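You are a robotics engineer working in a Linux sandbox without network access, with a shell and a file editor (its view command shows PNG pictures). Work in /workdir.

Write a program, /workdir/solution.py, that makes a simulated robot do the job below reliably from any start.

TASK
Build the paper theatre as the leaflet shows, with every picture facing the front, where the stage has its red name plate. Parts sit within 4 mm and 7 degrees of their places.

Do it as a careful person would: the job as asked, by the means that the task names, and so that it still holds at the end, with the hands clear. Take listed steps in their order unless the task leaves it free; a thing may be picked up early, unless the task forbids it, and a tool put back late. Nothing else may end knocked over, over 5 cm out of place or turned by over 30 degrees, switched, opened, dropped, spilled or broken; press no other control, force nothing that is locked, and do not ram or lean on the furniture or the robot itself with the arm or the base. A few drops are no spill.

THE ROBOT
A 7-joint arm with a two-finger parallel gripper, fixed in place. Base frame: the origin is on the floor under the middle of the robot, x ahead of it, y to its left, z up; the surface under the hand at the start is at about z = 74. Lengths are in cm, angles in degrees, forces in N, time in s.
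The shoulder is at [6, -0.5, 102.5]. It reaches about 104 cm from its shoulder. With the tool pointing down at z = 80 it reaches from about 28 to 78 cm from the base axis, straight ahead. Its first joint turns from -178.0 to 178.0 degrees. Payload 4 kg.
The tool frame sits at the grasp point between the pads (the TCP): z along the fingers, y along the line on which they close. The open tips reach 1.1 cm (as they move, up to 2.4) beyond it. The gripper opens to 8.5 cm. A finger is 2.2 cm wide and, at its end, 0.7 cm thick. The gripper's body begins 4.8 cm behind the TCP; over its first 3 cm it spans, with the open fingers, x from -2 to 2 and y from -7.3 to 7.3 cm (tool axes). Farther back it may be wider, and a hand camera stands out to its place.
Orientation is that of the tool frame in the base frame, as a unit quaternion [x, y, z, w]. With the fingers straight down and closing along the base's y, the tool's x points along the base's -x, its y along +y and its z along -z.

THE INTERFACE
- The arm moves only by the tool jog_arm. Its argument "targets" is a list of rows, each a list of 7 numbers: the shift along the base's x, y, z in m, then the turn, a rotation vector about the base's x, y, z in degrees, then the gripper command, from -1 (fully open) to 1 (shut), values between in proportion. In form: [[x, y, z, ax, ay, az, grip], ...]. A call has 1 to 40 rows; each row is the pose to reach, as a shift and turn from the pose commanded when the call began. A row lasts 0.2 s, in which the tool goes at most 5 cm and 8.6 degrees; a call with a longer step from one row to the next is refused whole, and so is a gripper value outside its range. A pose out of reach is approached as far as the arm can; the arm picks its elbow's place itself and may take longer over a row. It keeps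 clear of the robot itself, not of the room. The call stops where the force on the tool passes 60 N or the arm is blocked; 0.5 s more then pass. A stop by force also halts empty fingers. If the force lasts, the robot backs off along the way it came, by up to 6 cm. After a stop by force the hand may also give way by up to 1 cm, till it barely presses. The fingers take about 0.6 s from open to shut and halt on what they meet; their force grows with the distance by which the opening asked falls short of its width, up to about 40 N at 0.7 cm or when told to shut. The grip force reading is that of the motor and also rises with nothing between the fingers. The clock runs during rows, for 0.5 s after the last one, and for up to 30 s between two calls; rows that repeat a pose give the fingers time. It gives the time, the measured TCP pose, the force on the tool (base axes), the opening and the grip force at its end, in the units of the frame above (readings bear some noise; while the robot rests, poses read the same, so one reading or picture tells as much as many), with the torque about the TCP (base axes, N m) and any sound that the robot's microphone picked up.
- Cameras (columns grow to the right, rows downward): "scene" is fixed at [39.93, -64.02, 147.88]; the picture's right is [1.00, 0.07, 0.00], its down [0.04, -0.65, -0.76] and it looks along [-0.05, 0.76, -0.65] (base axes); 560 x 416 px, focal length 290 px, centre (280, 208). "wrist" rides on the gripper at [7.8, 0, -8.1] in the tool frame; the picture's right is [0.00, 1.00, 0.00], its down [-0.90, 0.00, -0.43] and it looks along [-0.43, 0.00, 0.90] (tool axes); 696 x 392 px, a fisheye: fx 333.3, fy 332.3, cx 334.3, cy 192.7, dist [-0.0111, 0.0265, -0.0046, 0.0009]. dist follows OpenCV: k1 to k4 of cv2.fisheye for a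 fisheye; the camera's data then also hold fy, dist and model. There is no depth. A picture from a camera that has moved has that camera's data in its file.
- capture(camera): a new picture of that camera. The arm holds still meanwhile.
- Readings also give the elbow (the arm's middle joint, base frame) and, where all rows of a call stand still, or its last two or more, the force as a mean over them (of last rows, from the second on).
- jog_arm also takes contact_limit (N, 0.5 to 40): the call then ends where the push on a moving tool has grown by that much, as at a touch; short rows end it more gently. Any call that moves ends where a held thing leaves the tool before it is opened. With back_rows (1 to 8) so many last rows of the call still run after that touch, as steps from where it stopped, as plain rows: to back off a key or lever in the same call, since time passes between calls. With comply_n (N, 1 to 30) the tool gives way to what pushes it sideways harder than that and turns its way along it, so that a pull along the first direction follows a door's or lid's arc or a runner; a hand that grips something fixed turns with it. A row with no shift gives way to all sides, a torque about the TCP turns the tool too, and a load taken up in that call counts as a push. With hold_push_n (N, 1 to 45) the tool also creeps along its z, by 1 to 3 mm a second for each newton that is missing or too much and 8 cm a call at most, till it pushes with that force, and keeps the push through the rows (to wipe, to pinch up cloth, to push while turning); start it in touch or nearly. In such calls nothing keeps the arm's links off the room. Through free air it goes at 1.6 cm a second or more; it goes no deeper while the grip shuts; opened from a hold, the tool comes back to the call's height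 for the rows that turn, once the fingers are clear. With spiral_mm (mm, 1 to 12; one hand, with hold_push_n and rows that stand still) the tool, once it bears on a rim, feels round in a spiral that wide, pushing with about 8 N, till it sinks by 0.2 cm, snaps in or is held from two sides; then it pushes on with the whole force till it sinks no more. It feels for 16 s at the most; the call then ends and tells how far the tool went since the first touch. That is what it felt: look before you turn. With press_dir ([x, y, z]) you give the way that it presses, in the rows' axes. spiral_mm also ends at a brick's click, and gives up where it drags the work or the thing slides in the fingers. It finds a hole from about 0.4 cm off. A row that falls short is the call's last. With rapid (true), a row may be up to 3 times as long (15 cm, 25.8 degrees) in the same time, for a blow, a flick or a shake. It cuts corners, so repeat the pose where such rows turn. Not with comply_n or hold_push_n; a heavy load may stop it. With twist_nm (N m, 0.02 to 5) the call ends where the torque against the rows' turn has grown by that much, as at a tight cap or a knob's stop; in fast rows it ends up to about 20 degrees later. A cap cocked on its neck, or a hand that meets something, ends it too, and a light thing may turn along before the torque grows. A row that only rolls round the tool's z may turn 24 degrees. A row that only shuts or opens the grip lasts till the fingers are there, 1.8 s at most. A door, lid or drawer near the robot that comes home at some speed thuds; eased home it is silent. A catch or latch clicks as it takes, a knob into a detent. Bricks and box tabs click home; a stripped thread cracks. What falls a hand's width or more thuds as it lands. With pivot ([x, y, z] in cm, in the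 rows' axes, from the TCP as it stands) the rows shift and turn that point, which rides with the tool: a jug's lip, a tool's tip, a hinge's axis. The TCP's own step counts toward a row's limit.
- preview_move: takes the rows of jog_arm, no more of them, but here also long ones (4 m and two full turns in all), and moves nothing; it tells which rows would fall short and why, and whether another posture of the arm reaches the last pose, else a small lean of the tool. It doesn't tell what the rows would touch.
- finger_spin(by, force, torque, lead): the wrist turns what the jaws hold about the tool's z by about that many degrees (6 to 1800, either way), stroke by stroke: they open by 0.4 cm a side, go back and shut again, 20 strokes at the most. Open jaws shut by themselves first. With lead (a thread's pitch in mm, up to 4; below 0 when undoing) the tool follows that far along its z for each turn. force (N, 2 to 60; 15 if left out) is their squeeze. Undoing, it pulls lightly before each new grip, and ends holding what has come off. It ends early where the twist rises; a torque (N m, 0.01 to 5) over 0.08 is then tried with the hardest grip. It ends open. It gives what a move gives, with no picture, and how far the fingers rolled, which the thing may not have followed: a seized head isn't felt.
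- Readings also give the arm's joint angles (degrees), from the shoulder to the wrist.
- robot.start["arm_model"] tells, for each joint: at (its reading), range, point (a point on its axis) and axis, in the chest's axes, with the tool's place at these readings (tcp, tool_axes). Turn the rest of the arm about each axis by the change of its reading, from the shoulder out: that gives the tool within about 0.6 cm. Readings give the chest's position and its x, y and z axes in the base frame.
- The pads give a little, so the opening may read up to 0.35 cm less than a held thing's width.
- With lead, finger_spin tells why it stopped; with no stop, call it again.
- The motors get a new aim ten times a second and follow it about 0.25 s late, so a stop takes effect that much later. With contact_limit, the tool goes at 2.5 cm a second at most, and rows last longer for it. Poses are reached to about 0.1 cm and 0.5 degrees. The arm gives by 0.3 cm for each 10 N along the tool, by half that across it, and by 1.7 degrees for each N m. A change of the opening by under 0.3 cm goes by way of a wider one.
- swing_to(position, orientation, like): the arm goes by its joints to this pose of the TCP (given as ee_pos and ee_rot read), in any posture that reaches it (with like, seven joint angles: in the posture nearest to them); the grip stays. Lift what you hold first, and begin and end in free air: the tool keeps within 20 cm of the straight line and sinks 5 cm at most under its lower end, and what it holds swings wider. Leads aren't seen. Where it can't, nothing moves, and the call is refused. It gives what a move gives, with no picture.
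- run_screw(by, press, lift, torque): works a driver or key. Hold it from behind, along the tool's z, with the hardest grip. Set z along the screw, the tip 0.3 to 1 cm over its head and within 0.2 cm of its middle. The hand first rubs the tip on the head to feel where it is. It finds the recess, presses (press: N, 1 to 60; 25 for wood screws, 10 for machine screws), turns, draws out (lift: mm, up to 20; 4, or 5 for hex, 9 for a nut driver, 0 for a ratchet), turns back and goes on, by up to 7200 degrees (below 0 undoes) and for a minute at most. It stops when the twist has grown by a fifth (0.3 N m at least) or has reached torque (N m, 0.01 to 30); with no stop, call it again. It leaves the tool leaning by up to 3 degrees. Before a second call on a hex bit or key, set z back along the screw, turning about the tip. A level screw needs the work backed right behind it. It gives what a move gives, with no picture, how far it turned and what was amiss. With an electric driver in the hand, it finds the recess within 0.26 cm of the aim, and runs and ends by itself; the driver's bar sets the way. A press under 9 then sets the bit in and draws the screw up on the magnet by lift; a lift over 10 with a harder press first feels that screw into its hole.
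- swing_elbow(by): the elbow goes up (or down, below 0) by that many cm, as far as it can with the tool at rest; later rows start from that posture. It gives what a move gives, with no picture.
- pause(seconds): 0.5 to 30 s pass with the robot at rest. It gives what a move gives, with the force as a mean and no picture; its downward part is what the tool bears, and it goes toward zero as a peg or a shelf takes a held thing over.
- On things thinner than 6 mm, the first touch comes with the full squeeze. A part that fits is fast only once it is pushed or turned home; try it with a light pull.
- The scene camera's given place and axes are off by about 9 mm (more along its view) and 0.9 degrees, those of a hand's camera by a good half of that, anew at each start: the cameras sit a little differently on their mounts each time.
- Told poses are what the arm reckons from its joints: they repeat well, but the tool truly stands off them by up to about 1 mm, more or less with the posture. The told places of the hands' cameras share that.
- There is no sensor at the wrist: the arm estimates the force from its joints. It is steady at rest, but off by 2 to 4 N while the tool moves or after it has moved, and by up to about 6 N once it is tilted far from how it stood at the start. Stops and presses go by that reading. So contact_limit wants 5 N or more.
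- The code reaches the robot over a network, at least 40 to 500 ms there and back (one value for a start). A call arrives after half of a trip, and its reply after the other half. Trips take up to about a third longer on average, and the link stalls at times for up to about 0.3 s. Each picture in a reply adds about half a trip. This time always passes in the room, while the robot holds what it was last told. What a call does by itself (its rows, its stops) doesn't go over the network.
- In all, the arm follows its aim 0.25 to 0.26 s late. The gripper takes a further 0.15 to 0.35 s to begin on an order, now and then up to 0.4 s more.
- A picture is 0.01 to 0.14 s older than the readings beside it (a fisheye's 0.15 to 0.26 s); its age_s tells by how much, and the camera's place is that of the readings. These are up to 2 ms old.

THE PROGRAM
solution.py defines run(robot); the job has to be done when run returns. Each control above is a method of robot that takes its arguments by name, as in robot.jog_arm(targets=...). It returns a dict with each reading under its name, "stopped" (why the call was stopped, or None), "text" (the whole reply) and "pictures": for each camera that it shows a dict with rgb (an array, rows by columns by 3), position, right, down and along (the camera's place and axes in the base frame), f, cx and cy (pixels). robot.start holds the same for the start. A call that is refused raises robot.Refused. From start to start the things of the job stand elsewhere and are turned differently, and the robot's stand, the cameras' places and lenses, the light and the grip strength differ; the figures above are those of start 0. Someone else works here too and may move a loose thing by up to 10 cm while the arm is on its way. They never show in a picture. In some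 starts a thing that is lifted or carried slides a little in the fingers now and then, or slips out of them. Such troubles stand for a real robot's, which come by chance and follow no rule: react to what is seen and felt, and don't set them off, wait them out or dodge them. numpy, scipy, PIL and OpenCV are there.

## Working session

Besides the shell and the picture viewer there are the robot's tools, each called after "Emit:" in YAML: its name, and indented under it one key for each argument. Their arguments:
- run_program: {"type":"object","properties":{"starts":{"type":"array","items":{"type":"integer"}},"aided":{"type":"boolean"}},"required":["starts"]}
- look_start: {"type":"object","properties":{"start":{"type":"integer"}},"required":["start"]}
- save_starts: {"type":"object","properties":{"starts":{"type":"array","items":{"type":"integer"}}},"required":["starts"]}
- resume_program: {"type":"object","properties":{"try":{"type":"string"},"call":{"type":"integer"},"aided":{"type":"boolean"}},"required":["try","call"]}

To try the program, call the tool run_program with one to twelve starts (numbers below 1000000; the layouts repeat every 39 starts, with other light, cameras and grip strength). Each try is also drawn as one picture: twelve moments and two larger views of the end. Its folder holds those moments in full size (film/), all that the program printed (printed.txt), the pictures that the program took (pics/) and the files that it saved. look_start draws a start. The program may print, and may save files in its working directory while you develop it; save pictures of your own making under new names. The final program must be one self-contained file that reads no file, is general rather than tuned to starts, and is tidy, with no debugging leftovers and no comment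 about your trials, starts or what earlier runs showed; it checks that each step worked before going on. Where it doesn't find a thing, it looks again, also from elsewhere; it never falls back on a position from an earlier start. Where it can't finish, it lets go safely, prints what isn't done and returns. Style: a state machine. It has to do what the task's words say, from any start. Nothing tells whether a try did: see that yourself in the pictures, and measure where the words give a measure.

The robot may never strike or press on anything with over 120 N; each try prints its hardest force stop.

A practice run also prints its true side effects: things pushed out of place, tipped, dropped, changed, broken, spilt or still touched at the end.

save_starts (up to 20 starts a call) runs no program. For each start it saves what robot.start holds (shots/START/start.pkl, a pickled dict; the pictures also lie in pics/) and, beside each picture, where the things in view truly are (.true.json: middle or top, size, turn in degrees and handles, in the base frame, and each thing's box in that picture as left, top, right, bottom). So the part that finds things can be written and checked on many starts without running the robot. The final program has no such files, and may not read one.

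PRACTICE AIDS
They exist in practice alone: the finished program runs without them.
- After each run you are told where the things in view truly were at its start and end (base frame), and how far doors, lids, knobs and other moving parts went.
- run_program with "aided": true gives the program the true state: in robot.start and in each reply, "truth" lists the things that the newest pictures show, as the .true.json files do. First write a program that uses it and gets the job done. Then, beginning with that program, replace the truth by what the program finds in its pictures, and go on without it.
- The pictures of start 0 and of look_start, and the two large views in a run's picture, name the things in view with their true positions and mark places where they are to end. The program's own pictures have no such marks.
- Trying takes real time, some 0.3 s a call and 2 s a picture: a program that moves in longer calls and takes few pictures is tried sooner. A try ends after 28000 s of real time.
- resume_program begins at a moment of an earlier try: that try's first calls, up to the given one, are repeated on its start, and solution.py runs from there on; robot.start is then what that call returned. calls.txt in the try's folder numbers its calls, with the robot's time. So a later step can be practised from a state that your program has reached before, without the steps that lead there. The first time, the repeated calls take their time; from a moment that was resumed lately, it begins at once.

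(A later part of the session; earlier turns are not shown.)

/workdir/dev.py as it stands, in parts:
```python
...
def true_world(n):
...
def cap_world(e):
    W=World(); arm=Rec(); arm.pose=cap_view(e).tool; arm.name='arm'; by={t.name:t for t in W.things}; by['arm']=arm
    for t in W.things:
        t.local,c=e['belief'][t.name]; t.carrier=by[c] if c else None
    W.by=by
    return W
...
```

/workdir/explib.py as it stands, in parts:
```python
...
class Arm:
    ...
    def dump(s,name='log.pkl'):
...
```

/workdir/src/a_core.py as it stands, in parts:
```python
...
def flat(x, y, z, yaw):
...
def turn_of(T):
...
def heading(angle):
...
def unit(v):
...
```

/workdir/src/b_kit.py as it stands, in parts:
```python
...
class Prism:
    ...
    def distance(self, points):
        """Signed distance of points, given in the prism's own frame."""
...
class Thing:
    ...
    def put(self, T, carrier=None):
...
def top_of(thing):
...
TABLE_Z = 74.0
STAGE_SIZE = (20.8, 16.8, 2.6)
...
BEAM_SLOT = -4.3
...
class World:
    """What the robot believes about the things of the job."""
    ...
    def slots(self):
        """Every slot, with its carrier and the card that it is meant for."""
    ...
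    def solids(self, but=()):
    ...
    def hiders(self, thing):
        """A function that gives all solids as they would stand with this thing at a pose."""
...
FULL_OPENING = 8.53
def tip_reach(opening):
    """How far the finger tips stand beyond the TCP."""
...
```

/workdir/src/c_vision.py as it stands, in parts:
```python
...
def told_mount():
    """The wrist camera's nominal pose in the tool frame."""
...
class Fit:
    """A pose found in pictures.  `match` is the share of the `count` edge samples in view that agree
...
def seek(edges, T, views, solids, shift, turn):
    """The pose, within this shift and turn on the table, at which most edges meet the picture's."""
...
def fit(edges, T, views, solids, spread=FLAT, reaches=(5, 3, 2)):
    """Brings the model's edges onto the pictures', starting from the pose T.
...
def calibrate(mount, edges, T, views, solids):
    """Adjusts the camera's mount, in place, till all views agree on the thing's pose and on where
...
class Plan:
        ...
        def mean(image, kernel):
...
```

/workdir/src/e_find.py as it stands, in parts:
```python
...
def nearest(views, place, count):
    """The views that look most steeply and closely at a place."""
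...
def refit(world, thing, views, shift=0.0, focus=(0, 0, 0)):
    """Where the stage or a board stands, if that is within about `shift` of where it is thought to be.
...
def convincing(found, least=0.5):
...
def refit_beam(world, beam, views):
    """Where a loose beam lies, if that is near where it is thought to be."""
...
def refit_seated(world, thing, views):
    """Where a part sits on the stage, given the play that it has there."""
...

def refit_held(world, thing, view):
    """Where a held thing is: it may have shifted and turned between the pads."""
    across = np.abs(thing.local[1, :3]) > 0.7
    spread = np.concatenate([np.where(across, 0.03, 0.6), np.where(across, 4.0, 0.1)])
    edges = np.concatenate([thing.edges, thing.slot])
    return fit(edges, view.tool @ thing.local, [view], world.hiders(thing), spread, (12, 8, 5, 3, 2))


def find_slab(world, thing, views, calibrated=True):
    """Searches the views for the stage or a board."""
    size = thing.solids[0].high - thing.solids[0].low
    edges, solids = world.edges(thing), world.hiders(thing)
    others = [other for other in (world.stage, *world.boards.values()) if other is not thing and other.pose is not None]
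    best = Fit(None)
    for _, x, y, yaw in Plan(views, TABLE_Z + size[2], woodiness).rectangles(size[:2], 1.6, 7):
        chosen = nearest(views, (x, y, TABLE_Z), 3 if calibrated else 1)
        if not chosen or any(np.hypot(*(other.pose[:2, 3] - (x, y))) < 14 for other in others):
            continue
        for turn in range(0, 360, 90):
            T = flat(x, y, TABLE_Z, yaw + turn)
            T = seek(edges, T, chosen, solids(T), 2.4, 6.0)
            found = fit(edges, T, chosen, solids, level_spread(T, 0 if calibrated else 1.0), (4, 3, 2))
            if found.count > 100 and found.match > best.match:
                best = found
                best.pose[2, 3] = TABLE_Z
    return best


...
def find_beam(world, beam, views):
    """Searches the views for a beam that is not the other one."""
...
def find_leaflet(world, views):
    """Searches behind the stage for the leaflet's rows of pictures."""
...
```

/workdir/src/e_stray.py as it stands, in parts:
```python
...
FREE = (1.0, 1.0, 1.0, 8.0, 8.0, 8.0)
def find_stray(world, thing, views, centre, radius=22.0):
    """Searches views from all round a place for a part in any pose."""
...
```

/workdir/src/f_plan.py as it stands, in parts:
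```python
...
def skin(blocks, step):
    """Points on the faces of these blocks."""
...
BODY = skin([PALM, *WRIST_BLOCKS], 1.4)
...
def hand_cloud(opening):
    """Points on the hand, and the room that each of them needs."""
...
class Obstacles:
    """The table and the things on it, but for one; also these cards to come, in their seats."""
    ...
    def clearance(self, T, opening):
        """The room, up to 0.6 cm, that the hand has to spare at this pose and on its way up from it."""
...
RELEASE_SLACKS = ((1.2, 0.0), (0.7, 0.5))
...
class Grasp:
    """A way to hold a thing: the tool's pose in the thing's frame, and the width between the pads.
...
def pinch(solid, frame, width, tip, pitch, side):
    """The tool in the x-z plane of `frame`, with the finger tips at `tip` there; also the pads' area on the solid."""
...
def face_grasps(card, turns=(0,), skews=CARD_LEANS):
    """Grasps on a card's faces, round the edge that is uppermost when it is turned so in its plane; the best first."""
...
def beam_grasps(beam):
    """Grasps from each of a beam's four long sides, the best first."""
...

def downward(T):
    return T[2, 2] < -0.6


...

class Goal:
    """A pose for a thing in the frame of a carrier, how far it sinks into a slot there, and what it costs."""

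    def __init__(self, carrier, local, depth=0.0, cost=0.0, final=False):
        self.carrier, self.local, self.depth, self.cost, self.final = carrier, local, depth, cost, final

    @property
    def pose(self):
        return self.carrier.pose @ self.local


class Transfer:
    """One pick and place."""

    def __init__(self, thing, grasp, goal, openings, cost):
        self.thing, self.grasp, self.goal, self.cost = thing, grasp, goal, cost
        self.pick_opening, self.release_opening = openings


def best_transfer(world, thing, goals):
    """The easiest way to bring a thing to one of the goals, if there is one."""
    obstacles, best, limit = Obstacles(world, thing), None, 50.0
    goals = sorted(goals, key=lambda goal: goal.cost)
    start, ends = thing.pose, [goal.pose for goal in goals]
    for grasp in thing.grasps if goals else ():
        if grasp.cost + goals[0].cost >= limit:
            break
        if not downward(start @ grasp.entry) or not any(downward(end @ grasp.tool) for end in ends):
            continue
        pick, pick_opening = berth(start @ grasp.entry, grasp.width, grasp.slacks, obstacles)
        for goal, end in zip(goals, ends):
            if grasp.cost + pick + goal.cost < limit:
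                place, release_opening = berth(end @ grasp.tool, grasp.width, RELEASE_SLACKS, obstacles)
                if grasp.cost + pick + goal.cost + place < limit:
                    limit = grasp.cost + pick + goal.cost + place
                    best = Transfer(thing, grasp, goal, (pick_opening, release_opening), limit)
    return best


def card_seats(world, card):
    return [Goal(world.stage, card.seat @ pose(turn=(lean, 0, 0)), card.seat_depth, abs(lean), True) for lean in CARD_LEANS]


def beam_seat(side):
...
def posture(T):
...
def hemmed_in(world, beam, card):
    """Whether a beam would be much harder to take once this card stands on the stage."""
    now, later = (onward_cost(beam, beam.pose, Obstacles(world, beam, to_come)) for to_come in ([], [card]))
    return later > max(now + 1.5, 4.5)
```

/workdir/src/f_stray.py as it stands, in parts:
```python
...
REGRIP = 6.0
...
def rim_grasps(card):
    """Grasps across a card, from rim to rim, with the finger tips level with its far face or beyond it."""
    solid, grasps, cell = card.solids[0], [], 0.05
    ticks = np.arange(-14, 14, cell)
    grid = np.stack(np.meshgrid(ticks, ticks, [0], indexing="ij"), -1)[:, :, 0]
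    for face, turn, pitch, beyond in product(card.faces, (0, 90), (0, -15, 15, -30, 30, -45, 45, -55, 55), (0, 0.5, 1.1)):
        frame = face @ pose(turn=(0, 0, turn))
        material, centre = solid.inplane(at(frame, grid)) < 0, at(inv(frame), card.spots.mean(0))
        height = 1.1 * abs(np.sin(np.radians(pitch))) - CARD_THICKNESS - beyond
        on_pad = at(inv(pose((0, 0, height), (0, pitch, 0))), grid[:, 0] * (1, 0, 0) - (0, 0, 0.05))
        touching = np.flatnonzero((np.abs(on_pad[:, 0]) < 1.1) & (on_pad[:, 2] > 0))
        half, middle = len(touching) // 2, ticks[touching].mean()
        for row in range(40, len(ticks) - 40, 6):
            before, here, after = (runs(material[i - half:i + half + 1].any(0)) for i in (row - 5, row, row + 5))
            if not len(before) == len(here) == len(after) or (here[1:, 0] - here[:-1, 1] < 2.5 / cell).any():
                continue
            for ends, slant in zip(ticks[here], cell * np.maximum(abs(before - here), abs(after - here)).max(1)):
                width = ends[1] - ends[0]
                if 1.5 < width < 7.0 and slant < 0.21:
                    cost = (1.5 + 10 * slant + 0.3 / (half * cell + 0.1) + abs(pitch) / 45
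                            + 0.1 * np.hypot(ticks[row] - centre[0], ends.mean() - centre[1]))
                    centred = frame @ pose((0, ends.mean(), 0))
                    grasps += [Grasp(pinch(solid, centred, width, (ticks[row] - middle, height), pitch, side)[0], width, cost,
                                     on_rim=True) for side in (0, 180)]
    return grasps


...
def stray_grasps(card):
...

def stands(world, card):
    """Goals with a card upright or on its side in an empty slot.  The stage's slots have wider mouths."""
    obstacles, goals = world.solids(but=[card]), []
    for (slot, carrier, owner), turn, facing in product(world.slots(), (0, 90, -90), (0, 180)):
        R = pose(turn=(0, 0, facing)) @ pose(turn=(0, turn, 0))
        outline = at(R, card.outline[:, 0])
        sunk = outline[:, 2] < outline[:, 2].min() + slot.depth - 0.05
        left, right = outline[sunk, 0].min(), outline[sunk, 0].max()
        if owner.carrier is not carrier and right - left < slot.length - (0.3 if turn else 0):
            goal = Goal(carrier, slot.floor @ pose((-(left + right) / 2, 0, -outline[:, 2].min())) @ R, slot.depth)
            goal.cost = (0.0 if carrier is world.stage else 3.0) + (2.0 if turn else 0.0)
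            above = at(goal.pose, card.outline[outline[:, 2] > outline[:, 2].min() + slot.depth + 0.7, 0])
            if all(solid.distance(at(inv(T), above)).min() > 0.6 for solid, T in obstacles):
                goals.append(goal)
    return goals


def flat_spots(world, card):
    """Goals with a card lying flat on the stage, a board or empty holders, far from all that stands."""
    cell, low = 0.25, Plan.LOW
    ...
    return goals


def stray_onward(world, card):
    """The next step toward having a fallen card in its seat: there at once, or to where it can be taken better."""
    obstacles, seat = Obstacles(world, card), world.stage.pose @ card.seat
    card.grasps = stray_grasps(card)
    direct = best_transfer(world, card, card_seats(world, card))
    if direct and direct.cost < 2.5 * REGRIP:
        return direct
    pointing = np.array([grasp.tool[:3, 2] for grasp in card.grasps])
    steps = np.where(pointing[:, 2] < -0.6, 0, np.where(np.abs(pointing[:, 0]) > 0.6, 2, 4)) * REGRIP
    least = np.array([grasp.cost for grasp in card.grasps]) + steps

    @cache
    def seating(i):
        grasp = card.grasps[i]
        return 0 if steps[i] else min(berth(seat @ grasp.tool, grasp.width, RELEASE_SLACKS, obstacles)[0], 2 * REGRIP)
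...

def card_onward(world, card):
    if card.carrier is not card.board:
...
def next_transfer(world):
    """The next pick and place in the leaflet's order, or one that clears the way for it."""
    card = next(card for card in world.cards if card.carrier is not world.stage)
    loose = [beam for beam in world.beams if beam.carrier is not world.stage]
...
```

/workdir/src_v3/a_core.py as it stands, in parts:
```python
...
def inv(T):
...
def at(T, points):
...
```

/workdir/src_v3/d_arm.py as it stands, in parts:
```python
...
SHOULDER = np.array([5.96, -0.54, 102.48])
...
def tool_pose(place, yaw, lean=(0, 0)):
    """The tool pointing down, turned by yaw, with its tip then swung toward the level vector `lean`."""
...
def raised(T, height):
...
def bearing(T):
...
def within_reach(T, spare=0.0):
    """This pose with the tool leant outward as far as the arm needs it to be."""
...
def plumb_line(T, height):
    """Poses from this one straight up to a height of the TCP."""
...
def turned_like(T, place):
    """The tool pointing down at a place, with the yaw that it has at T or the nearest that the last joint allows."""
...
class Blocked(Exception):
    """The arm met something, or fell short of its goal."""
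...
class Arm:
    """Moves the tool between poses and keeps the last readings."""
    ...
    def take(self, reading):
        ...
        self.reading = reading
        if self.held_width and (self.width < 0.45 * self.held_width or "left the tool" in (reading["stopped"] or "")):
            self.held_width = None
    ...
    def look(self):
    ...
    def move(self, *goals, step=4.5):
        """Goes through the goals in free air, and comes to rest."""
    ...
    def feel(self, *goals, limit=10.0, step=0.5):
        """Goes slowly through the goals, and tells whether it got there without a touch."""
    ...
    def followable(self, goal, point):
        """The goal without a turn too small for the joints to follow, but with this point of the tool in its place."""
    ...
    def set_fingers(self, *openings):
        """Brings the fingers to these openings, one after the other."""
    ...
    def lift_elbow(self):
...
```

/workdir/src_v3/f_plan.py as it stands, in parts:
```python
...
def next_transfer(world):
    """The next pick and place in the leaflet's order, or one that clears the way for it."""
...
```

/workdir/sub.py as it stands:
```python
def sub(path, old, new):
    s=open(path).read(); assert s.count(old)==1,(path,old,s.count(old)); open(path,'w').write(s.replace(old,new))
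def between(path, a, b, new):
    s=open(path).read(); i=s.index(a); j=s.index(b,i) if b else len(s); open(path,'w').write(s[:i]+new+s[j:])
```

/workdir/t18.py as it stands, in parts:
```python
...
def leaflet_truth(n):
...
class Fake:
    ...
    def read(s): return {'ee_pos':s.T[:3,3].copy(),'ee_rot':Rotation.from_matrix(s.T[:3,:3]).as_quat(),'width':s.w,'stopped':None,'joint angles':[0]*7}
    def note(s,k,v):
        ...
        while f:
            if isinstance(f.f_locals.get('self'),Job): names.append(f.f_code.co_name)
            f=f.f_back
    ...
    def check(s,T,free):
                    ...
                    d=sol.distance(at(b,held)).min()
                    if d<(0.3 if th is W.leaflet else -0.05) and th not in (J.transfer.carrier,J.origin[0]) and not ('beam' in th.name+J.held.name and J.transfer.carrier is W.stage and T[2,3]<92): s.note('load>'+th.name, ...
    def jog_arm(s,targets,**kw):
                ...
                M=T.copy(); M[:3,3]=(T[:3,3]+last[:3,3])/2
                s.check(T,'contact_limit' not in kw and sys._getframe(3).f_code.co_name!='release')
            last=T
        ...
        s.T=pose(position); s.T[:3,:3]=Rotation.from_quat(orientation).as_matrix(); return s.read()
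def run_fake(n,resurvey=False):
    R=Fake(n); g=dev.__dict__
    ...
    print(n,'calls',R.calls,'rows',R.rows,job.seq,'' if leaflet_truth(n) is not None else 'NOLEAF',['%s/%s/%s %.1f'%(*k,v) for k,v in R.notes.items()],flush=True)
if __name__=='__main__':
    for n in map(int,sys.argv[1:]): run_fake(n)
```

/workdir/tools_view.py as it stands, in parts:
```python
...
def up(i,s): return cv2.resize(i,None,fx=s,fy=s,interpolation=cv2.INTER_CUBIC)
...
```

```bash
cd /workdir && export OMP_NUM_THREADS=1 OPENBLAS_NUM_THREADS=1 && cat > ed1.py <<'E'
from sub import *
between('src/f_plan.py','class Goal:','def card_seats','''class Goal:
    """A pose for a thing in the frame of a carrier, how far it sinks into a slot there, and what it costs."""

    def __init__(self, carrier, local, depth=0.0, cost=0.0, final=False):
        self.carrier, self.local, self.depth, self.cost, self.final = carrier, local, depth, cost, final
        self.berths = {}

    @property
    def pose(self):
        return self.carrier.pose @ self.local

    def berth(self, grasp, obstacles):
        if grasp not in self.berths:
            self.berths[grasp] = berth(self.pose @ grasp.tool, grasp.width, RELEASE_SLACKS, obstacles)
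        return self.berths[grasp]


class Transfer:
    """One pick and place."""

    def __init__(self, thing, grasp, goal, openings, cost):
        self.thing, self.grasp, self.goal, self.cost = thing, grasp, goal, cost
        self.pick_opening, self.release_opening = openings


def best_transfer(world, thing, goals, start=None, limit=60.0):
    """The easiest way to bring a thing, from its pose or from another, to one of the goals, if there is one."""
    if not goals:
        return None
    obstacles, best = Obstacles(world, thing), None
    start, goals = thing.pose if start is None else start, sorted(goals, key=lambda goal: goal.cost)
    pointing = np.array([(grasp.entry[:3, 2], grasp.tool[:3, 2]) for grasp in thing.grasps])
    suited = pointing[:, 1] @ np.array([goal.pose[2, :3] for goal in goals]).T < -STEEPNESS
    for i in np.flatnonzero((pointing[:, 0] @ start[2, :3] < -STEEPNESS) & suited.any(1)):
        grasp, ends = thing.grasps[i], [goals[k] for k in np.flatnonzero(suited[i])]
        if grasp.cost + ends[0].cost >= limit:
            continue
        pick, pick_opening = berth(start @ grasp.entry, grasp.width, grasp.slacks, obstacles)
        for goal in ends:
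            if grasp.cost + pick + goal.cost < limit:
                place, release_opening = goal.berth(grasp, obstacles)
                if grasp.cost + pick + goal.cost + place < limit:
                    limit = grasp.cost + pick + goal.cost + place
                    best = Transfer(thing, grasp, goal, (pick_opening, release_opening), limit)
    return best


''')
sub('src/f_plan.py','''def downward(T):
    return T[2, 2] < -0.6
''','''STEEPNESS = 0.6


def downward(T):
    return T[2, 2] < -STEEPNESS
''')
sub('src/f_stray.py','(0, -15, 15, -30, 30, -45, 45, -55, 55), (0, 0.5, 1.1))','(0, -20, 20, -40, 40, -50, 50), (0, 0.5, 1.1))')
sub('src/f_stray.py','range(40, len(ticks) - 40, 6)','range(40, len(ticks) - 40, 8)')
sub('src/f_stray.py','''                    grasps += [Grasp(pinch(solid, centred, width, (ticks[row] - middle, height), pitch, side)[0], width, cost,
                                     on_rim=True) for side in (0, 180)]
''','''                    tools = [pinch(solid, centred, width, (ticks[row] - middle, height), pitch, side)[0] for side in (0, 180)]
                    grasps += [Grasp(tool, width, cost, on_rim=True) for tool in tools
                               if solid.distance(at(tool, BODY[::5])).min() > 1.0]
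''')
between('src/f_stray.py','def stands(','def flat_spots','''def stands(world, card, turns):
    """Goals with a card, turned so in its plane, in an empty slot.  The stage's slots have wider mouths."""
    obstacles, goals = world.solids(but=[card]), []
    for (slot, carrier, owner), turn, facing in product(world.slots(), turns, (0, 180)):
        R = pose(turn=(0, 0, facing)) @ pose(turn=(0, turn, 0))
        outline = at(R, card.outline[:, 0])
        sunk = outline[:, 2] < outline[:, 2].min() + slot.depth - 0.05
        left, right = outline[sunk, 0].min(), outline[sunk, 0].max()
        if owner is card and not turn:
            local = (card.seat if carrier is world.stage else card.rack) @ R
        elif (owner is card or owner.carrier is not carrier) and right - left < slot.length - (0.3 if turn else 0):
            local = slot.floor @ pose((-(left + right) / 2, 0, -outline[:, 2].min())) @ R
        else:
            continue
        above = at(carrier.pose @ local, card.outline[outline[:, 2] > outline[:, 2].min() + slot.depth + 0.7, 0])
        if all(solid.distance(at(inv(T), above)).min() > 0.6 for solid, T in obstacles):
            goals.append(Goal(carrier, local, slot.depth, (0.0 if carrier is world.stage else 3.0) + (2.0 if turn else 0.0)))
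    return goals


''')
between('src/f_stray.py','def stray_onward(','def card_onward','''def stray_onward(world, card):
    """The next step toward having a fallen card in its seat: there at once, or to where it can be taken better."""
    card.grasps, goals = stray_grasps(card), card_seats(world, card)
    for regrips, stops in enumerate((stands(world, card, (0,)), stands(world, card, (90, -90)), flat_spots(world, card))):
        best = best_transfer(world, card, goals)
        if best and best.cost < (regrips + 2) * REGRIP:
            return best
        onward = [best_transfer(world, card, goals, stop.pose, 40.0) for stop in stops]
        goals += [Goal(stop.carrier, raised(stop.local, drop), stop.depth, stop.cost + REGRIP + rest.cost + drop)
                  for stop, rest in zip(stops, onward) if rest for drop in ((0, 0.5) if stop.depth else (0, 0.5, 1.1))]
    return best_transfer(world, card, goals)


''')
sub('src/f_stray.py','card = next(card for card in world.cards if card.carrier is not world.stage)','card = next((card for card in world.cards if card.carrier is not world.stage), world.crest)')
sub('src/f_plan.py','''    """Whether a beam would be much harder to take once this card stands on the stage."""
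''','''    """Whether a beam lies on the stage, or would be much harder to take once this card stands there."""
    if (np.abs((inv(world.stage.pose) @ beam.pose)[:2, 3]) < np.array(STAGE_SIZE[:2]) / 2).all():
        return True
''')
E
python3 ed1.py && timeout 560 python3 t28.py '017_*' 0 3 17 12 1 6
```

```text
0 flower urn [flat c25 rim w6.4 tip(0.8 -0.7 3.1) lean 5>0 op+2.0] [up@stage c12 rim w3.4 tip(-0.0 0.7 4.8) lean 50>40 op+2.0] [seat c0 face w0.2 tip(-0.0 0.0 3.9) lean 0>0 op+2.0] cpu 19
3 arch [flat c23 rim w2.2 tip(0.0 -0.1 11.7) lean 1>0 op+2.0] [up@scene c14 rim w3.1 tip(-8.3 0.2 5.1) lean 50>40 op+2.0] [seat c0 face w0.2 tip(-0.0 0.0 9.7) lean 0>0 op+2.0] cpu 24
17 armchair [flat c23 rim w4.2 tip(-0.0 -0.3 3.2) lean 3>0 op+2.0] [up@stage c11 rim w3.1 tip(-0.0 -0.4 5.4) lean 50>40 op+2.0] [seat c0 face w0.2 tip(-0.7 0.0 3.2) lean 0>0 op+2.0] cpu 19
12 footlights NONE cpu 34
1 left tree [flat c32 rim w4.2 tip(-0.2 -0.1 2.5) lean 26>20 op+2.0] [up@figur c14 rim w5.2 tip(0.3 -0.0 9.7) lean 50>40 op+2.0] [seat c0 face w0.2 tip(-0.2 0.0 10.0) lean 0>0 op+2.0] cpu 17
6 crest [side@scene c18 rim w4.9 tip(-0.7 -0.1 2.4) lean 47>50 op+2.0] [seat c3 face w0.2 tip(2.2 0.0 2.6) lean 45>45 op+2.0] cpu 8
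```

```bash
cd /workdir && export OMP_NUM_THREADS=1 OPENBLAS_NUM_THREADS=1 && cat > ed2.py <<'E'
from sub import *
between('src/e_find.py','def refit_held(','def find_slab(','''def refit_held(world, thing, view):
    """Where a held beam, or a card held by its rims, is: it may have shifted and turned between the pads."""
    if thing in world.beams:
        edges, across = np.concatenate([thing.edges, thing.slot]), np.abs(thing.local[1, :3]) > 0.7
        spread = np.concatenate([np.where(across, 0.03, 0.6), np.where(across, 4.0, 0.1)])
        starts = [thing.local @ pose((x, 0, 0)) for x in (0, -1, 1, -2, 2, -3, 3, -4, 4)]
    else:
        edges, spread, pads = thing.outline, (0.4, 0.15, 0.4, 4.0, 4.0, 4.0), pose((0, 0, tip_reach(view.opening)))
        starts = [pads @ pose(turn=(0, swing, 0)) @ inv(pads) @ thing.local @ pose(turn=(0, turn, 0))
                  for swing in (0, -12, 12) for turn in (0, -6, 6)]
    best = Fit(None)
    for start in starts:
        found = fit(edges, view.tool @ start, [view], world.hiders(thing), spread, (12, 8, 5, 3, 2))
        found.match = min(found.match, found.support[0] + 0.2)
        if found.match > best.match + 0.03:
            best = found
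        if best.match > 0.75:
            break
    return best


''')
open('src/e_stray.py','a').write('''

def refit_stray(world, card, views, spread=FREE):
    """Where a loose card is, if that is near where it is thought to be."""
    solids, T = world.hiders(card), card.pose
    return max((fit(card.outline, start, views, solids, spread, (5, 3, 2, 2))
                for start in (T, seek(card.outline, T, views, solids(T), 1.0, 8.0))), key=lambda found: found.match)


def find_again(world, thing, views, centre):
    """Searches views from all round a place for a thing, beginning where it is thought to be."""
    if thing in world.slabs:
        found = refit(world, thing, views, 2.5)
        return found if convincing(found) else find_slab(world, thing, views)
    if thing.pose is not None:
        found = (refit_beam if thing in world.beams else refit_stray)(world, thing, views)
        if convincing(found, 0.65):
            return (turned_right if thing in world.beams else turned_to_show)(thing, found, views, world.hiders(thing))
    thing.put(None)
    found = find_beam(world, thing, views) if thing in world.beams else Fit(None)
    if found.match < 0.65:
        found = max(found, find_stray(world, thing, views, centre), key=lambda found: found.match)
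    return found


def settle(world, part, T):
    """Notes where a part has been found: in its seat, in its holder, or loose."""
    beam = part in world.beams
    homes = ([(world.stage, beam_seat(side)) for side in (-1, 1)] if beam else
             [(world.stage, part.seat), (part.board, part.rack)])
    for carrier, local in homes:
        offset = inv(carrier.pose @ local) @ T
        if np.linalg.norm(offset[:3, 3]) < 0.4 and np.linalg.norm(turn_of(offset)) < 5.0:
            return part.put(T if beam else carrier.pose @ local, carrier)
    part.put(T, None if beam else world.table)
''')
sub('src/d_arm.py','''        if self.held_width and (self.width < 0.45 * self.held_width or "left the tool" in (reading["stopped"] or "")):''',
 '''        if self.held_width and self.width < 0.45 * self.held_width:''')
sub('src/f_plan.py','''class Goal:''','''def backed_off(thing, T, width):
    """The tool drawn back along its fingers till their tips are clear of the thing."""
    between = skin([((-1.1, 1.1), (-width / 2, width / 2), (-2.0, 2.4))], 0.4)
    while thing.solids[0].distance(at(inv(thing.pose) @ T, between)).min() < 0.9:
        T = T @ pose((0, 0, -0.25))
    return T


class Goal:''')
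E
python3 ed2.py && cat > src/g_job.py <<'E'


# ------------------------------------------------------------------ the job


class Unfinished(Exception):
    """The job cannot go on."""


class Moved(Exception):
    """A thing is not where it was seen before."""


def camera_pose(eye, yaw, lean=(0, 0)):
    """The tool's pose that puts the wrist camera at this place."""
    T = tool_pose((0, 0, 0), yaw, lean)
    return pose(np.asarray(eye) - at(T, told_mount()[:3, 3])) @ T


def round_shoulder(radius, angle, z):
    return np.append(SHOULDER[:2] + radius * heading(angle), z)


def middle_of(thing):
    return at(thing.pose @ thing.solids[0].place, thing.solids[0].corners).mean(0)[:2]


SURVEYS = [[camera_pose(round_shoulder(36, angle, 126), angle - 25) for angle in (62, 36, 10, -18)],
           [camera_pose(round_shoulder(33, angle, 114), angle - 15) for angle in (-35, -10, 15, 40, 65)],
           [camera_pose(round_shoulder(46, angle, 126), angle - 180, 25 * heading(angle)) for angle in (62, 36, 10, -18)]]
SEARCH_GRID = [round_shoulder(radius, angle, 0)[:2] for radius in (45, 63) for angle in range(-40, 61, 20)]

# Where to aim at one try after another: along a slot and across it.
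CARD_AIMS = [(0, 0), (0, 0), (0, 0.15), (0, -0.15), (0.45, 0), (-0.45, 0), (0.9, 0), (-0.9, 0), (0, 0.32), (0, -0.32),
             (1.35, 0), (-1.35, 0), (0.45, 0.15), (-0.45, 0.15), (0.45, -0.15), (-0.45, -0.15), (0, 0.5), (0, -0.5)]
BEAM_AIMS = [(0, 0), (0, 0.25), (0, -0.25), (0.2, 0), (-0.2, 0), (0, 0.45), (0, -0.45)]


class Job:
    """The state machine.  Each state is a method that does its step, checks it and returns the next state."""

    def __init__(self, robot):
        self.arm, self.world = Arm(robot), World()
        for card in self.world.cards:
            card.grasps = face_grasps(card)
        first, second = self.world.beams
        first.grasps = second.grasps = beam_grasps(first)
        self.views, self.tries = [], Counter()
        self.lost = {}
        self.calibrated = self.goal_seen = False
        self.transfer = self.held = self.origin = self.failure = None
        self.misses = 0

    # ---------------------------------------------------------- getting about

    def count(self, what, limit):
        """Counts a try and gives how many came before it.  Too many end the job."""
        self.tries[what] += 1
        if self.tries[what] > limit:
            raise Unfinished(f"could not {what}")
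        return self.tries[what] - 1

    def safe_height(self, T):
        """The TCP's height at which the hand, turned like this, and its load pass over everything."""
        world, tops = self.world, [TABLE_Z + 14.0]
        for solid, place in world.solids(but=[world.leaflet, self.held]):
            tops.append(at(place, solid.corners)[:, 2].max())
        points = hand_cloud(2.0)[0]
        if self.held:
            points = np.concatenate([points, at(self.held.local, self.held.solids[0].corners)])
        return max(tops) + 2.5 + T[2, 3] - at(T, points)[:, 2].min()

    def overhead(self, T):
        """The way from a pose straight up to the safe height."""
        line = plumb_line(T, self.safe_height(T)) or [within_reach(T, 0.5)]
        return plumb_line(T, self.safe_height(line[-1])) or line

    def travel(self, T):
        """Climbs, and crosses over to above this pose."""
        climb, end = self.overhead(self.arm.pose), self.overhead(T)[-1]
        self.arm.move(*climb, climb[-1], end)
        self.arm.lift_elbow()

    def descend(self, T):
        line = [P for P in plumb_line(T, self.arm.pose[2, 3] - 1.0)[::-1] if P[2, 3] > T[2, 3] + 1.0]
        self.arm.move(*line, within_reach(T))

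    def withdraw(self):
        """Takes the hand up and back toward the robot."""
        here = self.arm.pose
        home = turned_like(here, round_shoulder(42, bearing(here), max(here[2, 3], 96)))
        self.travel(home)
        self.arm.move(raised(home, max(112 - home[2, 3], 0)))

    def look_round(self, place):
        """Pictures of a place from all sides.  They also set right the stage and the boards near it."""
        arm, world, views = self.arm, self.world, []
        obstacles, yaws = Obstacles(world, self.held), bearing(tool_pose((*place, 97), 0)) - np.arange(30, 360, 60)
        for yaw in yaws if arm.reading["joint angles"][6] > 0 else yaws[::-1]:
            T = self.overhead(camera_pose((*(place - 13 * heading(yaw)), TABLE_Z + 32), yaw))[-1]
            while obstacles.clearance(within_reach(T, 0.6), FULL_OPENING) < 0.55:
                T = raised(T, 2.0)
            if not views:
                self.travel(T)
                if not self.held:
                    arm.set_fingers(FULL_OPENING)
            arm.move(within_reach(T, 0.6))
            views.append(arm.look())
        for slab in world.slabs:
            if np.linalg.norm(middle_of(slab) - place) < 30:
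                found = refit(world, slab, views, 1.0)
                if convincing(found):
                    slab.put(found.pose)
        return views

    def locate(self, slab, view, focus):
        """Corrects the pose of the stage or a board by a picture, and tells whether that showed it."""
        for shift in (0, 2.5):
            found = refit(self.world, slab, [view], shift, focus)
            if convincing(found):
                slab.put(found.pose)
                return True
        return False

    # ---------------------------------------------------------- getting to know the table

    def survey(self):
        attempt = self.count("find all the parts", 2 * len(SURVEYS))
        first, *others = SURVEYS[attempt % len(SURVEYS)]
        self.withdraw()
        self.arm.set_fingers(0)
        self.arm.swing(first)
        self.arm.move(first)
        self.views = [self.arm.look()] + self.views[:4 * bool(attempt % len(SURVEYS))]
        for T in others:
            self.arm.move(T)
            self.views.insert(0, self.arm.look())
        return self.find_parts if self.calibrated else self.calibrate_camera

    def calibrate_camera(self):
        arm, world, stage, close = self.arm, self.world, self.world.stage, []
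        found = find_slab(world, stage, self.views, calibrated=False)
        if found.match < 0.55:
            return self.survey
        stage.put(found.pose)
        x, y = stage.pose[:2, 3]
        angle = bearing(tool_pose((x, y, 90), 0))
        self.travel(tool_pose((x, y, 93), angle - 45))
        for z, opening, yaws in ((93, FULL_OPENING, (-45, -135, -225, -315)), (84, 1.0, (-315, -225, -135, -45))):
            arm.set_fingers(opening)
            for yaw in yaws:
                arm.move(within_reach(tool_pose((x, y, z), angle + yaw), 0.6))
                close.append(arm.look())
                if len(close) == 4 and find_slab(world, stage, close, calibrated=False).match < 0.5:
                    return self.survey
        found = calibrate(arm.mount, world.edges(stage), stage.pose, close + self.views, world.hiders(stage))
        if found.match < 0.62:
            arm.mount[:] = told_mount()
            return self.survey
        stage.put(found.pose)
        self.views += close[:4]
        self.calibrated = True
        return self.find_parts

    def find_parts(self):
        world, views = self.world, self.views
        for slab in world.slabs:
            found = Fit(None) if slab.pose is None else refit(world, slab, nearest(views, slab.pose[:3, 3], 3), 2.0)
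            if not convincing(found):
                found = find_slab(world, slab, views)
            if found.match < 0.48:
                return self.survey
            slab.put(raised(found.pose, TABLE_Z - found.pose[2, 3]))
        world.leaflet.put(find_leaflet(world, views).pose)
        for beam in world.beams:
            if beam.pose is None:
                found = find_beam(world, beam, views)
                if found.match < 0.4:
                    return self.survey
                beam.put(found.pose)
        return self.choose

    # ---------------------------------------------------------- picking up

    def choose(self):
        if self.failure:
            return self.finish
        if self.lost:
            return self.search
        if all(part.carrier is self.world.stage for part in self.world.parts):
            return self.inspect
        self.transfer = next_transfer(self.world)
        if self.transfer:
            return self.approach
        self.count("find room for the hand at the next part", 2)
        for part in self.world.parts:
            if part.carrier in (None, self.world.table):
                self.lose(part)
        return self.search if self.lost else self.survey

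    def sight(self, thing, views):
        """Corrects the pose of the thing to be picked up by the latest pictures."""
        world = self.world
        if thing in world.beams:
            found = refit_beam(world, thing, views)
            if not convincing(found, 0.4):
                raise Moved(thing)
            thing.put(found.pose, thing.carrier)
        elif thing.carrier is world.table:
            found = refit_stray(world, thing, views, (0.3, 0.1, 0.3, 0.5, 3.0, 0.5))
            if convincing(found, 0.6):
                thing.put(found.pose, thing.carrier)
        elif not self.locate(thing.carrier, views[-1], thing.local[:3, 3]):
            raise Moved(thing.carrier)

    def approach(self):
        thing, grasp, arm = self.transfer.thing, self.transfer.grasp, self.arm
        self.count(f"pick up the {thing.name}", 16)
        planned = thing.pose
        self.travel(planned @ grasp.entry)
        arm.set_fingers(self.transfer.pick_opening)
        views = [arm.look()]
        self.sight(thing, views)
        if np.linalg.norm(at(thing.pose, thing.solids[0].corners) - at(planned, thing.solids[0].corners), axis=1).max() > 1.0:
            return self.choose
        T = thing.pose @ grasp.entry
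        if thing.carrier is self.world.table:
            self.descend(backed_off(thing, T, self.transfer.pick_opening))
        else:
            self.descend(raised(T, top_of(thing) + 1.0 - at(T, (0, 0, 2.4))[2]))
        self.sight(thing, views + [arm.look()])
        return self.grip

    def grip(self):
        thing, grasp, arm = self.transfer.thing, self.transfer.grasp, self.arm
        T, tips = thing.pose @ grasp.entry, (0, 0, 2.0)
        back = arm.pose[:3, 3] - T[:3, 3] if thing.carrier is self.world.table else (0, 0, arm.pose[2, 3] - T[2, 3])
        way = [arm.followable(within_reach(pose(part * np.array(back)) @ T), tips) for part in (0.85, 0.4, 0)]
        if grasp.on_rim:
            arm.feel(*way, raised(way[-1], -0.8), limit=7.0, step=0.25)
            if arm.pose[2, 3] > T[2, 3] + 0.3:
                raise Blocked()
            growth = (tip_reach(grasp.width) - tip_reach(arm.width)) * -T[2, 2]
            arm.move(raised(arm.pose, max(growth - 0.08, T[2, 3] - 0.3 - arm.pose[2, 3], 0)))
        elif not arm.feel(*way):
            raise Blocked()
        arm.set_fingers(0)
        if not (abs(arm.width - grasp.width) < 1.0 if grasp.on_rim else 0.45 * grasp.width < arm.width < grasp.width + 0.35):
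            arm.set_fingers(max(self.transfer.pick_opening, arm.width + 0.8))
            raise Moved(thing)
        shift = (inv(arm.pose) @ T)[:3, 3] * (1, 0, 1)
        self.origin, self.held, self.misses = (thing.carrier, thing.local, arm.pose), thing, 0
        thing.carrier, thing.local, arm.held_width = arm, pose(shift) @ inv(grasp.tool), grasp.width
        return self.lift

    def lift(self):
        arm, (carrier, place, _) = self.arm, self.origin
        arm.move(within_reach(raised(arm.pose, 2.0)), step=0.5)
        view = arm.look()
        if carrier in self.world.slabs and self.held in self.world.cards:
            found = refit(self.world, carrier, [view], focus=place[:3, 3])
            if found.match < 0.35 or found.pose[2, 3] > TABLE_Z + 0.6:
                return self.lower_back
        return self.carry if self.check_hold(view) and self.hold_suits() else self.lower_back

    def check_hold(self, view):
        """Corrects how the held thing sits in the hand, where the camera can see that.  Tells whether all is well."""
        thing = self.held
        if thing in self.world.cards and not self.transfer.grasp.on_rim:
            return True
        found = refit_held(self.world, thing, view)
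        if found.match > 0.45:
            thing.local = inv(view.tool) @ found.pose
        return found.match > 0.45 or self.tries[f"pick up the {thing.name}"] % 3 == 0

    def hold_suits(self):
        """Whether the hand has room at the goal, with the thing held as it is."""
        transfer, tool = self.transfer, inv(self.held.local)
        change = inv(transfer.grasp.tool) @ tool
        if np.linalg.norm(change[:3, 3]) < 0.8 and np.linalg.norm(turn_of(change)) < 8:
            return True
        obstacles = Obstacles(self.world, self.held)
        cost, opening = berth(transfer.goal.pose @ tool, transfer.grasp.width, RELEASE_SLACKS, obstacles)
        transfer.release_opening = opening or transfer.release_opening
        return np.isfinite(cost)

    # ---------------------------------------------------------- setting down

    def target(self):
        """Where the held thing is to go, in its carrier's frame, as things stand and after the misses so far."""
        world, goal, local = self.world, self.transfer.goal, self.transfer.goal.local
        if self.held is world.crest and goal.final:
            left, right = sorted((at(beam.local, (BEAM_SLOT, 0, 0)) for beam in world.beams), key=lambda slot: slot[0])
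            between = flat(*(left + right)[:2] / 2, 0, np.degrees(np.arctan2(*(right - left)[1::-1])))
            local = between @ pose(-local[:3, 3] * (1, 1, 0)) @ local
        return pose((*self.aims()[self.misses], 0)) @ local

    def aims(self):
        return BEAM_AIMS if self.held in self.world.beams else CARD_AIMS

    def tool_at(self, local, height=0.0):
        """The tool's pose that has the held thing this high over a pose in its carrier's frame."""
        T = raised(self.transfer.goal.carrier.pose @ local @ inv(self.held.local), height)
        return self.arm.followable(within_reach(T), self.held.local[:3, 3])

    def look_at_goal(self):
        goal, view = self.transfer.goal, self.arm.look()
        self.check_hold(view)
        self.goal_seen = goal.carrier is self.world.table or self.locate(goal.carrier, view, goal.local[:3, 3])

    def carry(self):
        goal = self.transfer.goal
        self.travel(goal.pose @ inv(self.held.local))
        self.look_at_goal()
        if goal.depth and not self.goal_seen and self.count(f"see where the {self.held.name} goes", 12) % 2 == 0:
            raise Moved(goal.carrier)
        if not self.hold_suits():
            return self.put_back
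        self.descend(self.tool_at(self.target(), goal.depth + 3.0))
        return self.align

    def align(self):
        depth = self.transfer.goal.depth
        for gap in (0.8, 0.35) if depth else (0.8,):
            self.look_at_goal()
            if not self.arm.feel(self.tool_at(self.target(), depth + gap)):
                return self.note_miss if depth else self.release
        self.look_at_goal()
        return self.insert if depth else self.set_down

    def set_down(self):
        self.arm.feel(self.tool_at(self.target(), -0.4), limit=6.0, step=0.25)
        return self.release

    def insert(self):
        arm, thing, goal, target = self.arm, self.held, self.transfer.goal, self.target()
        way = [self.tool_at(pose((0, across, 0)) @ target, goal.depth + height)
               for across, height in ((0, 0.1), (0, -0.03), (0.11, -0.1), (-0.11, -0.2), (0.11, -0.3), (0, -0.42))]
        arm.feel(*way, self.tool_at(target, -0.1), limit=11.0, step=0.25)
        short = thing.pose[2, 3] - (goal.carrier.pose @ target)[2, 3]
        if short > max(goal.depth - 0.6, 0.35):
            return self.note_miss
        if goal.final and (thing in self.world.beams or thing is self.world.crest):
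            arm.feel(self.tool_at(goal.local, max(short, 0) + 0.1), step=0.15)
        return self.release

    def note_miss(self):
        arm, transfer = self.arm, self.transfer
        arm.move(within_reach(raised(arm.pose, 2.2)), step=0.7)
        self.misses += 1
        if self.misses == len(self.aims()):
            return self.put_back
        if not self.goal_seen:
            return self.carry
        unseen = self.held in self.world.cards and not transfer.grasp.on_rim
        return self.gauge if unseen and self.misses % 5 == 1 else self.align

    def gauge(self):
        """Touches down beside the slot, to learn how far the card has slid in the fingers."""
        arm, card, goal = self.arm, self.held, self.transfer.goal
        beside, surface = pose((0, -0.55, 0)) @ self.target(), goal.pose[2, 3] + goal.depth
        arm.feel(self.tool_at(beside, card.pose[2, 3] - goal.pose[2, 3]))
        if not arm.feel(self.tool_at(beside, goal.depth - 1.0), limit=7.0, step=0.25):
            card.put(raised(card.pose, surface - card.pose[2, 3]), arm)
        arm.move(self.tool_at(beside, goal.depth + 1.5), step=0.7)
        return self.align

    def let_go(self, opening, carrier, local):
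        """Opens the fingers in two steps, so that the thing stays as it stands, and lifts them clear of it."""
        arm, thing = self.arm, self.held
        arm.held_width = self.held = None
        loose = max(arm.width, self.transfer.grasp.width) + 0.35
        thing.carrier, thing.local = carrier, local
        arm.set_fingers(loose, loose, loose, max(opening, loose + 0.35))
        if self.transfer.grasp.on_rim:
            arm.move(within_reach(backed_off(thing, arm.pose, arm.width)), step=1.0)
        arm.move(*plumb_line(arm.pose, max(top_of(thing) + 4.5, arm.pose[2, 3] + 1.0)), step=2.0)

    def release(self):
        world, transfer, thing = self.world, self.transfer, self.held
        stray = self.origin[0] is world.table
        self.let_go(transfer.release_opening, transfer.goal.carrier, transfer.goal.local)
        if stray:
            return self.lose(thing)
        return self.verify if transfer.goal.final else self.choose

    def verify(self):
        arm, world, stage, thing = self.arm, self.world, self.world.stage, self.transfer.thing
        near_side = np.sign(at(inv(stage.pose), SHOULDER)[:2] - thing.local[:2, 3])
        aside = near_side * ((5, 0) if thing in world.beams else (0, 8))
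        for place in (thing.local[:2, 3] + aside, thing.local[:2, 3] - aside):
            self.travel(turned_like(arm.pose, at(stage.pose, (*place, 16))))
            view = arm.look()
            self.locate(stage, view, (*place, 8))
            found = refit_seated(world, thing, [view])
            if found.count > 12 and found.match > 0.55:
                thing.put(found.pose, stage)
                return self.choose
        return self.lose(thing)

    # ---------------------------------------------------------- mishaps

    def lose(self, thing, places=()):
        """Has a thing searched for: at these places or where it should be, and then all over the table."""
        places = list(places) or [middle_of(thing)]
        self.lost[thing] = places + sorted(SEARCH_GRID, key=lambda place: np.linalg.norm(place - places[0]))
        return self.search

    def search(self):
        world, (thing, places) = self.world, next(iter(self.lost.items()))
        if not places:
            raise Unfinished(f"could not find the {thing.name}")
        self.count(f"keep track of the {thing.name}", 40)
        place = places.pop(0)
        found = find_again(world, thing, self.look_round(place), place)
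        if found.match < 0.5:
            return self.search
        if thing in world.slabs:
            thing.put(found.pose)
        else:
            settle(world, thing, found.pose)
        if np.linalg.norm(middle_of(thing) - place) > 9:
            places.insert(0, middle_of(thing))
            return self.search
        del self.lost[thing]
        return self.carry if self.held else self.choose

    def note_slip(self):
        """The thing has fallen somewhere on the way from where it was taken."""
        thing, self.held = self.held, None
        here, origin = self.arm.pose[:2, 3], self.origin[2][:2, 3]
        length = np.linalg.norm(origin - here)
        thing.put(None)
        self.lost.clear()
        places = [here + unit(origin - here) * min(back, length) for back in np.arange(4, length + 18, 18)]
        return self.lose(thing, places + [self.transfer.goal.pose[:2, 3]])

    def retreat(self):
        """After a touch where none was expected, the hand goes up and the step is begun anew."""
        arm = self.arm
        self.count("move freely", 10)
        if not self.held and arm.width < 1.0:
            arm.set_fingers(1.2)
        arm.move(within_reach(raised(arm.pose, 2.0)), step=1.0)
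        if self.lost:
            return self.search
        if self.held:
            return self.carry
        if not self.transfer:
            return self.survey
        thing = self.transfer.thing
        return self.lose(thing.board if thing in self.world.cards and thing.carrier is thing.board else thing)

    def put_back(self):
        """Takes the held thing back to where it was picked up."""
        self.travel(self.origin[2])
        self.descend(raised(self.origin[2], 4.0))
        return self.lower_back

    def lower_back(self):
        thing, (carrier, local, tool) = self.held, self.origin
        self.arm.feel(tool, limit=8.0, step=0.35)
        self.let_go(self.transfer.pick_opening, carrier, local)
        self.lose(thing)
        return self.choose

    # ---------------------------------------------------------- the end

    def inspect(self):
        """A last look from all round, at the parts that only rest on others."""
        world = self.world
        self.count("keep the roof on", 3)
        views = self.look_round(middle_of(world.stage))
        for part in (*world.beams, world.crest):
            if refit_seated(world, part, views).match < 0.4:
                self.lose(part)
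        return self.search if self.lost else self.finish

    def give_up(self):
        """Puts back what is held or, failing that, lets go of it where it touches something."""
        arm = self.arm
        self.lost.clear()
        self.tries["give up"] += 1
        if self.held and self.tries["give up"] == 1:
            return self.put_back
        if self.held:
            self.held.put(None)
            self.held = arm.held_width = None
            arm.feel(raised(arm.pose, TABLE_Z + 2.4 - arm.pose[2, 3]), limit=6.0)
            arm.set_fingers(arm.width + 1.5)
        return self.finish

    def finish(self):
        world = self.world
        try:
            self.withdraw()
        except (Blocked, self.arm.robot.Refused):
            print("The hand could not be taken clear.")
        left = [part.name for part in world.parts if part.carrier is not world.stage]
        if self.failure:
            print(f"Stopped: {self.failure}. Not in place: {', '.join(left) or 'nothing that is known'}.")
        else:
            print("The theatre is built.")

    def work(self, state):
        while state:
            try:
                state = state()
            except Slipped:
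                state = self.note_slip
            except Moved as moved:
                state = self.lose(*moved.args)
            except (Blocked, self.arm.robot.Refused):
                state = self.retreat
            except Unfinished as reason:
                self.failure = self.failure or reason
                state = self.give_up


def run(robot):
    job = Job(robot)
    job.work(job.survey)
E
cat > z_dev.py <<'E'


# ---- development only
import pickle as _pickle, time as _time, sys as _sys, traceback as _tb
_LOG = []; _LAST = [None]
def _state():
    f = _sys._getframe(); names = []
    while f:
        if isinstance(f.f_locals.get('self'), Job) and f.f_code.co_name != 'work': names.append(f.f_code.co_name); job = f.f_locals['self']
        f = f.f_back
    if names: _LAST[:] = [job]
    return (names[-1] if names else ''), _LAST[0]
def _tname(job): return job.transfer.thing.name if job.transfer else ''
class Logged:
    def __init__(s, robot):
        s.r = robot; s.start = robot.start; s.Refused = robot.Refused; s.state = robot.start; s.n = globals().get('_N0', 0)
    def __getattr__(s, name):
        f = getattr(s.r, name)
        def call(**kw):
            s.n += 1
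            tag, job = _state()
            try: r = f(**kw)
            except s.Refused as why:
                print('<%d %s refused %s>' % (s.n, tag, str(why)[:90])); s.n -= 1; raise
            e = dict(n=s.n, call=name, tag=tag, thing=_tname(job), cpu=_time.process_time(), lost=[t.name for t in job.lost])
            tr = job.transfer
            if tr: e['tr'] = dict(tool=tr.grasp.tool, entry=tr.grasp.entry, width=tr.grasp.width, rim=tr.grasp.on_rim, goal=tr.goal.local, carrier=tr.goal.carrier.name, depth=tr.goal.depth, final=tr.goal.final, cost=tr.cost, openings=(tr.pick_opening, tr.release_opening), misses=job.misses)
            if name == 'capture':
                p = r['pictures'][kw['camera']]
                e.update(camera=kw['camera'], lens={k: v for k, v in p.items() if k != 'rgb'}, truth=r.get('truth'), mount=job.arm.mount.copy(),
                         belief={t.name: (t.local, getattr(t.carrier, 'name', 'arm' if t.carrier else None)) for t in job.world.things})
            elif name != 'preview_move':
                s.state = {k: v for k, v in r.items() if k not in ('pictures', 'truth')}; e['kw'] = kw
                if r.get('stopped') and 'as was asked' not in r['stopped']: print('[%d %s %s %s]' % (s.n, tag, e['thing'][:9], 'LEFT' if 'left the' in r['stopped'] else r['stopped'][:60]), end='')
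            e['state'] = {k: v for k, v in s.state.items() if k not in ('pictures', 'truth', 'arm_model')}
            if tag in ('survey', 'search', 'retreat', 'put_back', 'lower_back', 'note_miss', 'give_up') and _LOG and _LOG[-1]['tag'] != tag:
                if tag == 'note_miss': print('m' if job.misses else '<%d miss %s>' % (s.n, e['thing'][:9]), end='')
                else: print('<%d %s>%s %s>' % (s.n, _LOG[-1]['tag'], tag, (e['lost'] or [e['thing']])[0][:9]), end='')
            _LOG.append(e)
            return r
        return call
_run = run
def run(robot):
    try:
        _run(Logged(robot))
    except Exception:
        print(_tb.format_exc()[-450:])
    _pickle.dump(_LOG, open('log.pkl', 'wb'))
    print('clock', _LOG[-1]['state']['clock'], 'cpu %.0f' % _time.process_time(), 'calls', len(_LOG))
E
python3 - <<'E'
from sub import *
sub('dev.py',"by={t.name:t for t in W.things}; by['arm']=arm","by={t.name:t for t in W.things}; by['arm']=arm; by['table']=W.table")
between('t18.py','def run_fake','if __name__','''def run_fake(n):
    R=Fake(n); g=dev.__dict__
    class J(Job):
        def __init__(s,robot):
            s.arm,s.world=Arm(robot),true_world(n); s.views,s.tries,s.lost=[],Counter(),{}; s.calibrated=True; s.transfer=s.held=s.origin=s.failure=None; s.misses=0
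            L=leaflet_truth(n)
            if L is not None: s.world.leaflet.put(L)
            s.arm.look=lambda:None; robot.job=s; s.seq=[]
        def locate(s,*a): return True
        def sight(s,*a): pass
        def check_hold(s,*a): return True
        def find_parts(s): return s.choose
        def release(s):
            if not s.transfer.goal.final: s.seq.append(s.transfer.thing.name[0]+':'+posture(s.transfer.goal.local)[0])
            return Job.release(s)
    g['refit']=lambda W,t,*a,**k:Fit(t.pose,1,100,(1,1,1)); g['refit_seated']=lambda W,t,v:Fit(t.pose,1,100,(1,1,1))
    job=J(R); job.work(job.survey)
    print(n,'calls',R.calls,'rows',R.rows,job.seq,'' if leaflet_truth(n) is not None else 'NOLEAF',['%s/%s/%s %.1f'%(*k,v) for k,v in R.notes.items()],flush=True)
''')
sub('t18.py',"if isinstance(f.f_locals.get('self'),Job): names","if isinstance(f.f_locals.get('self'),Job) and f.f_code.co_name!='work': names")
s=open('t18.py').read().replace('J.transfer.carrier','J.transfer.goal.carrier').replace("!='release'","!='let_go'"); open('t18.py','w').write(s)
E
./build.sh z_dev.py && timeout 500 python3 t18.py 0 2 8 17
```

```text
The theatre is built.
0 calls 216 rows 1417 []  []
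The theatre is built.
2 calls 240 rows 1959 ['s:o', 's:u']  []
The theatre is built.
8 calls 228 rows 1567 ['s:u']  []
The theatre is built.
17 calls 216 rows 1463 [] NOLEAF []
```

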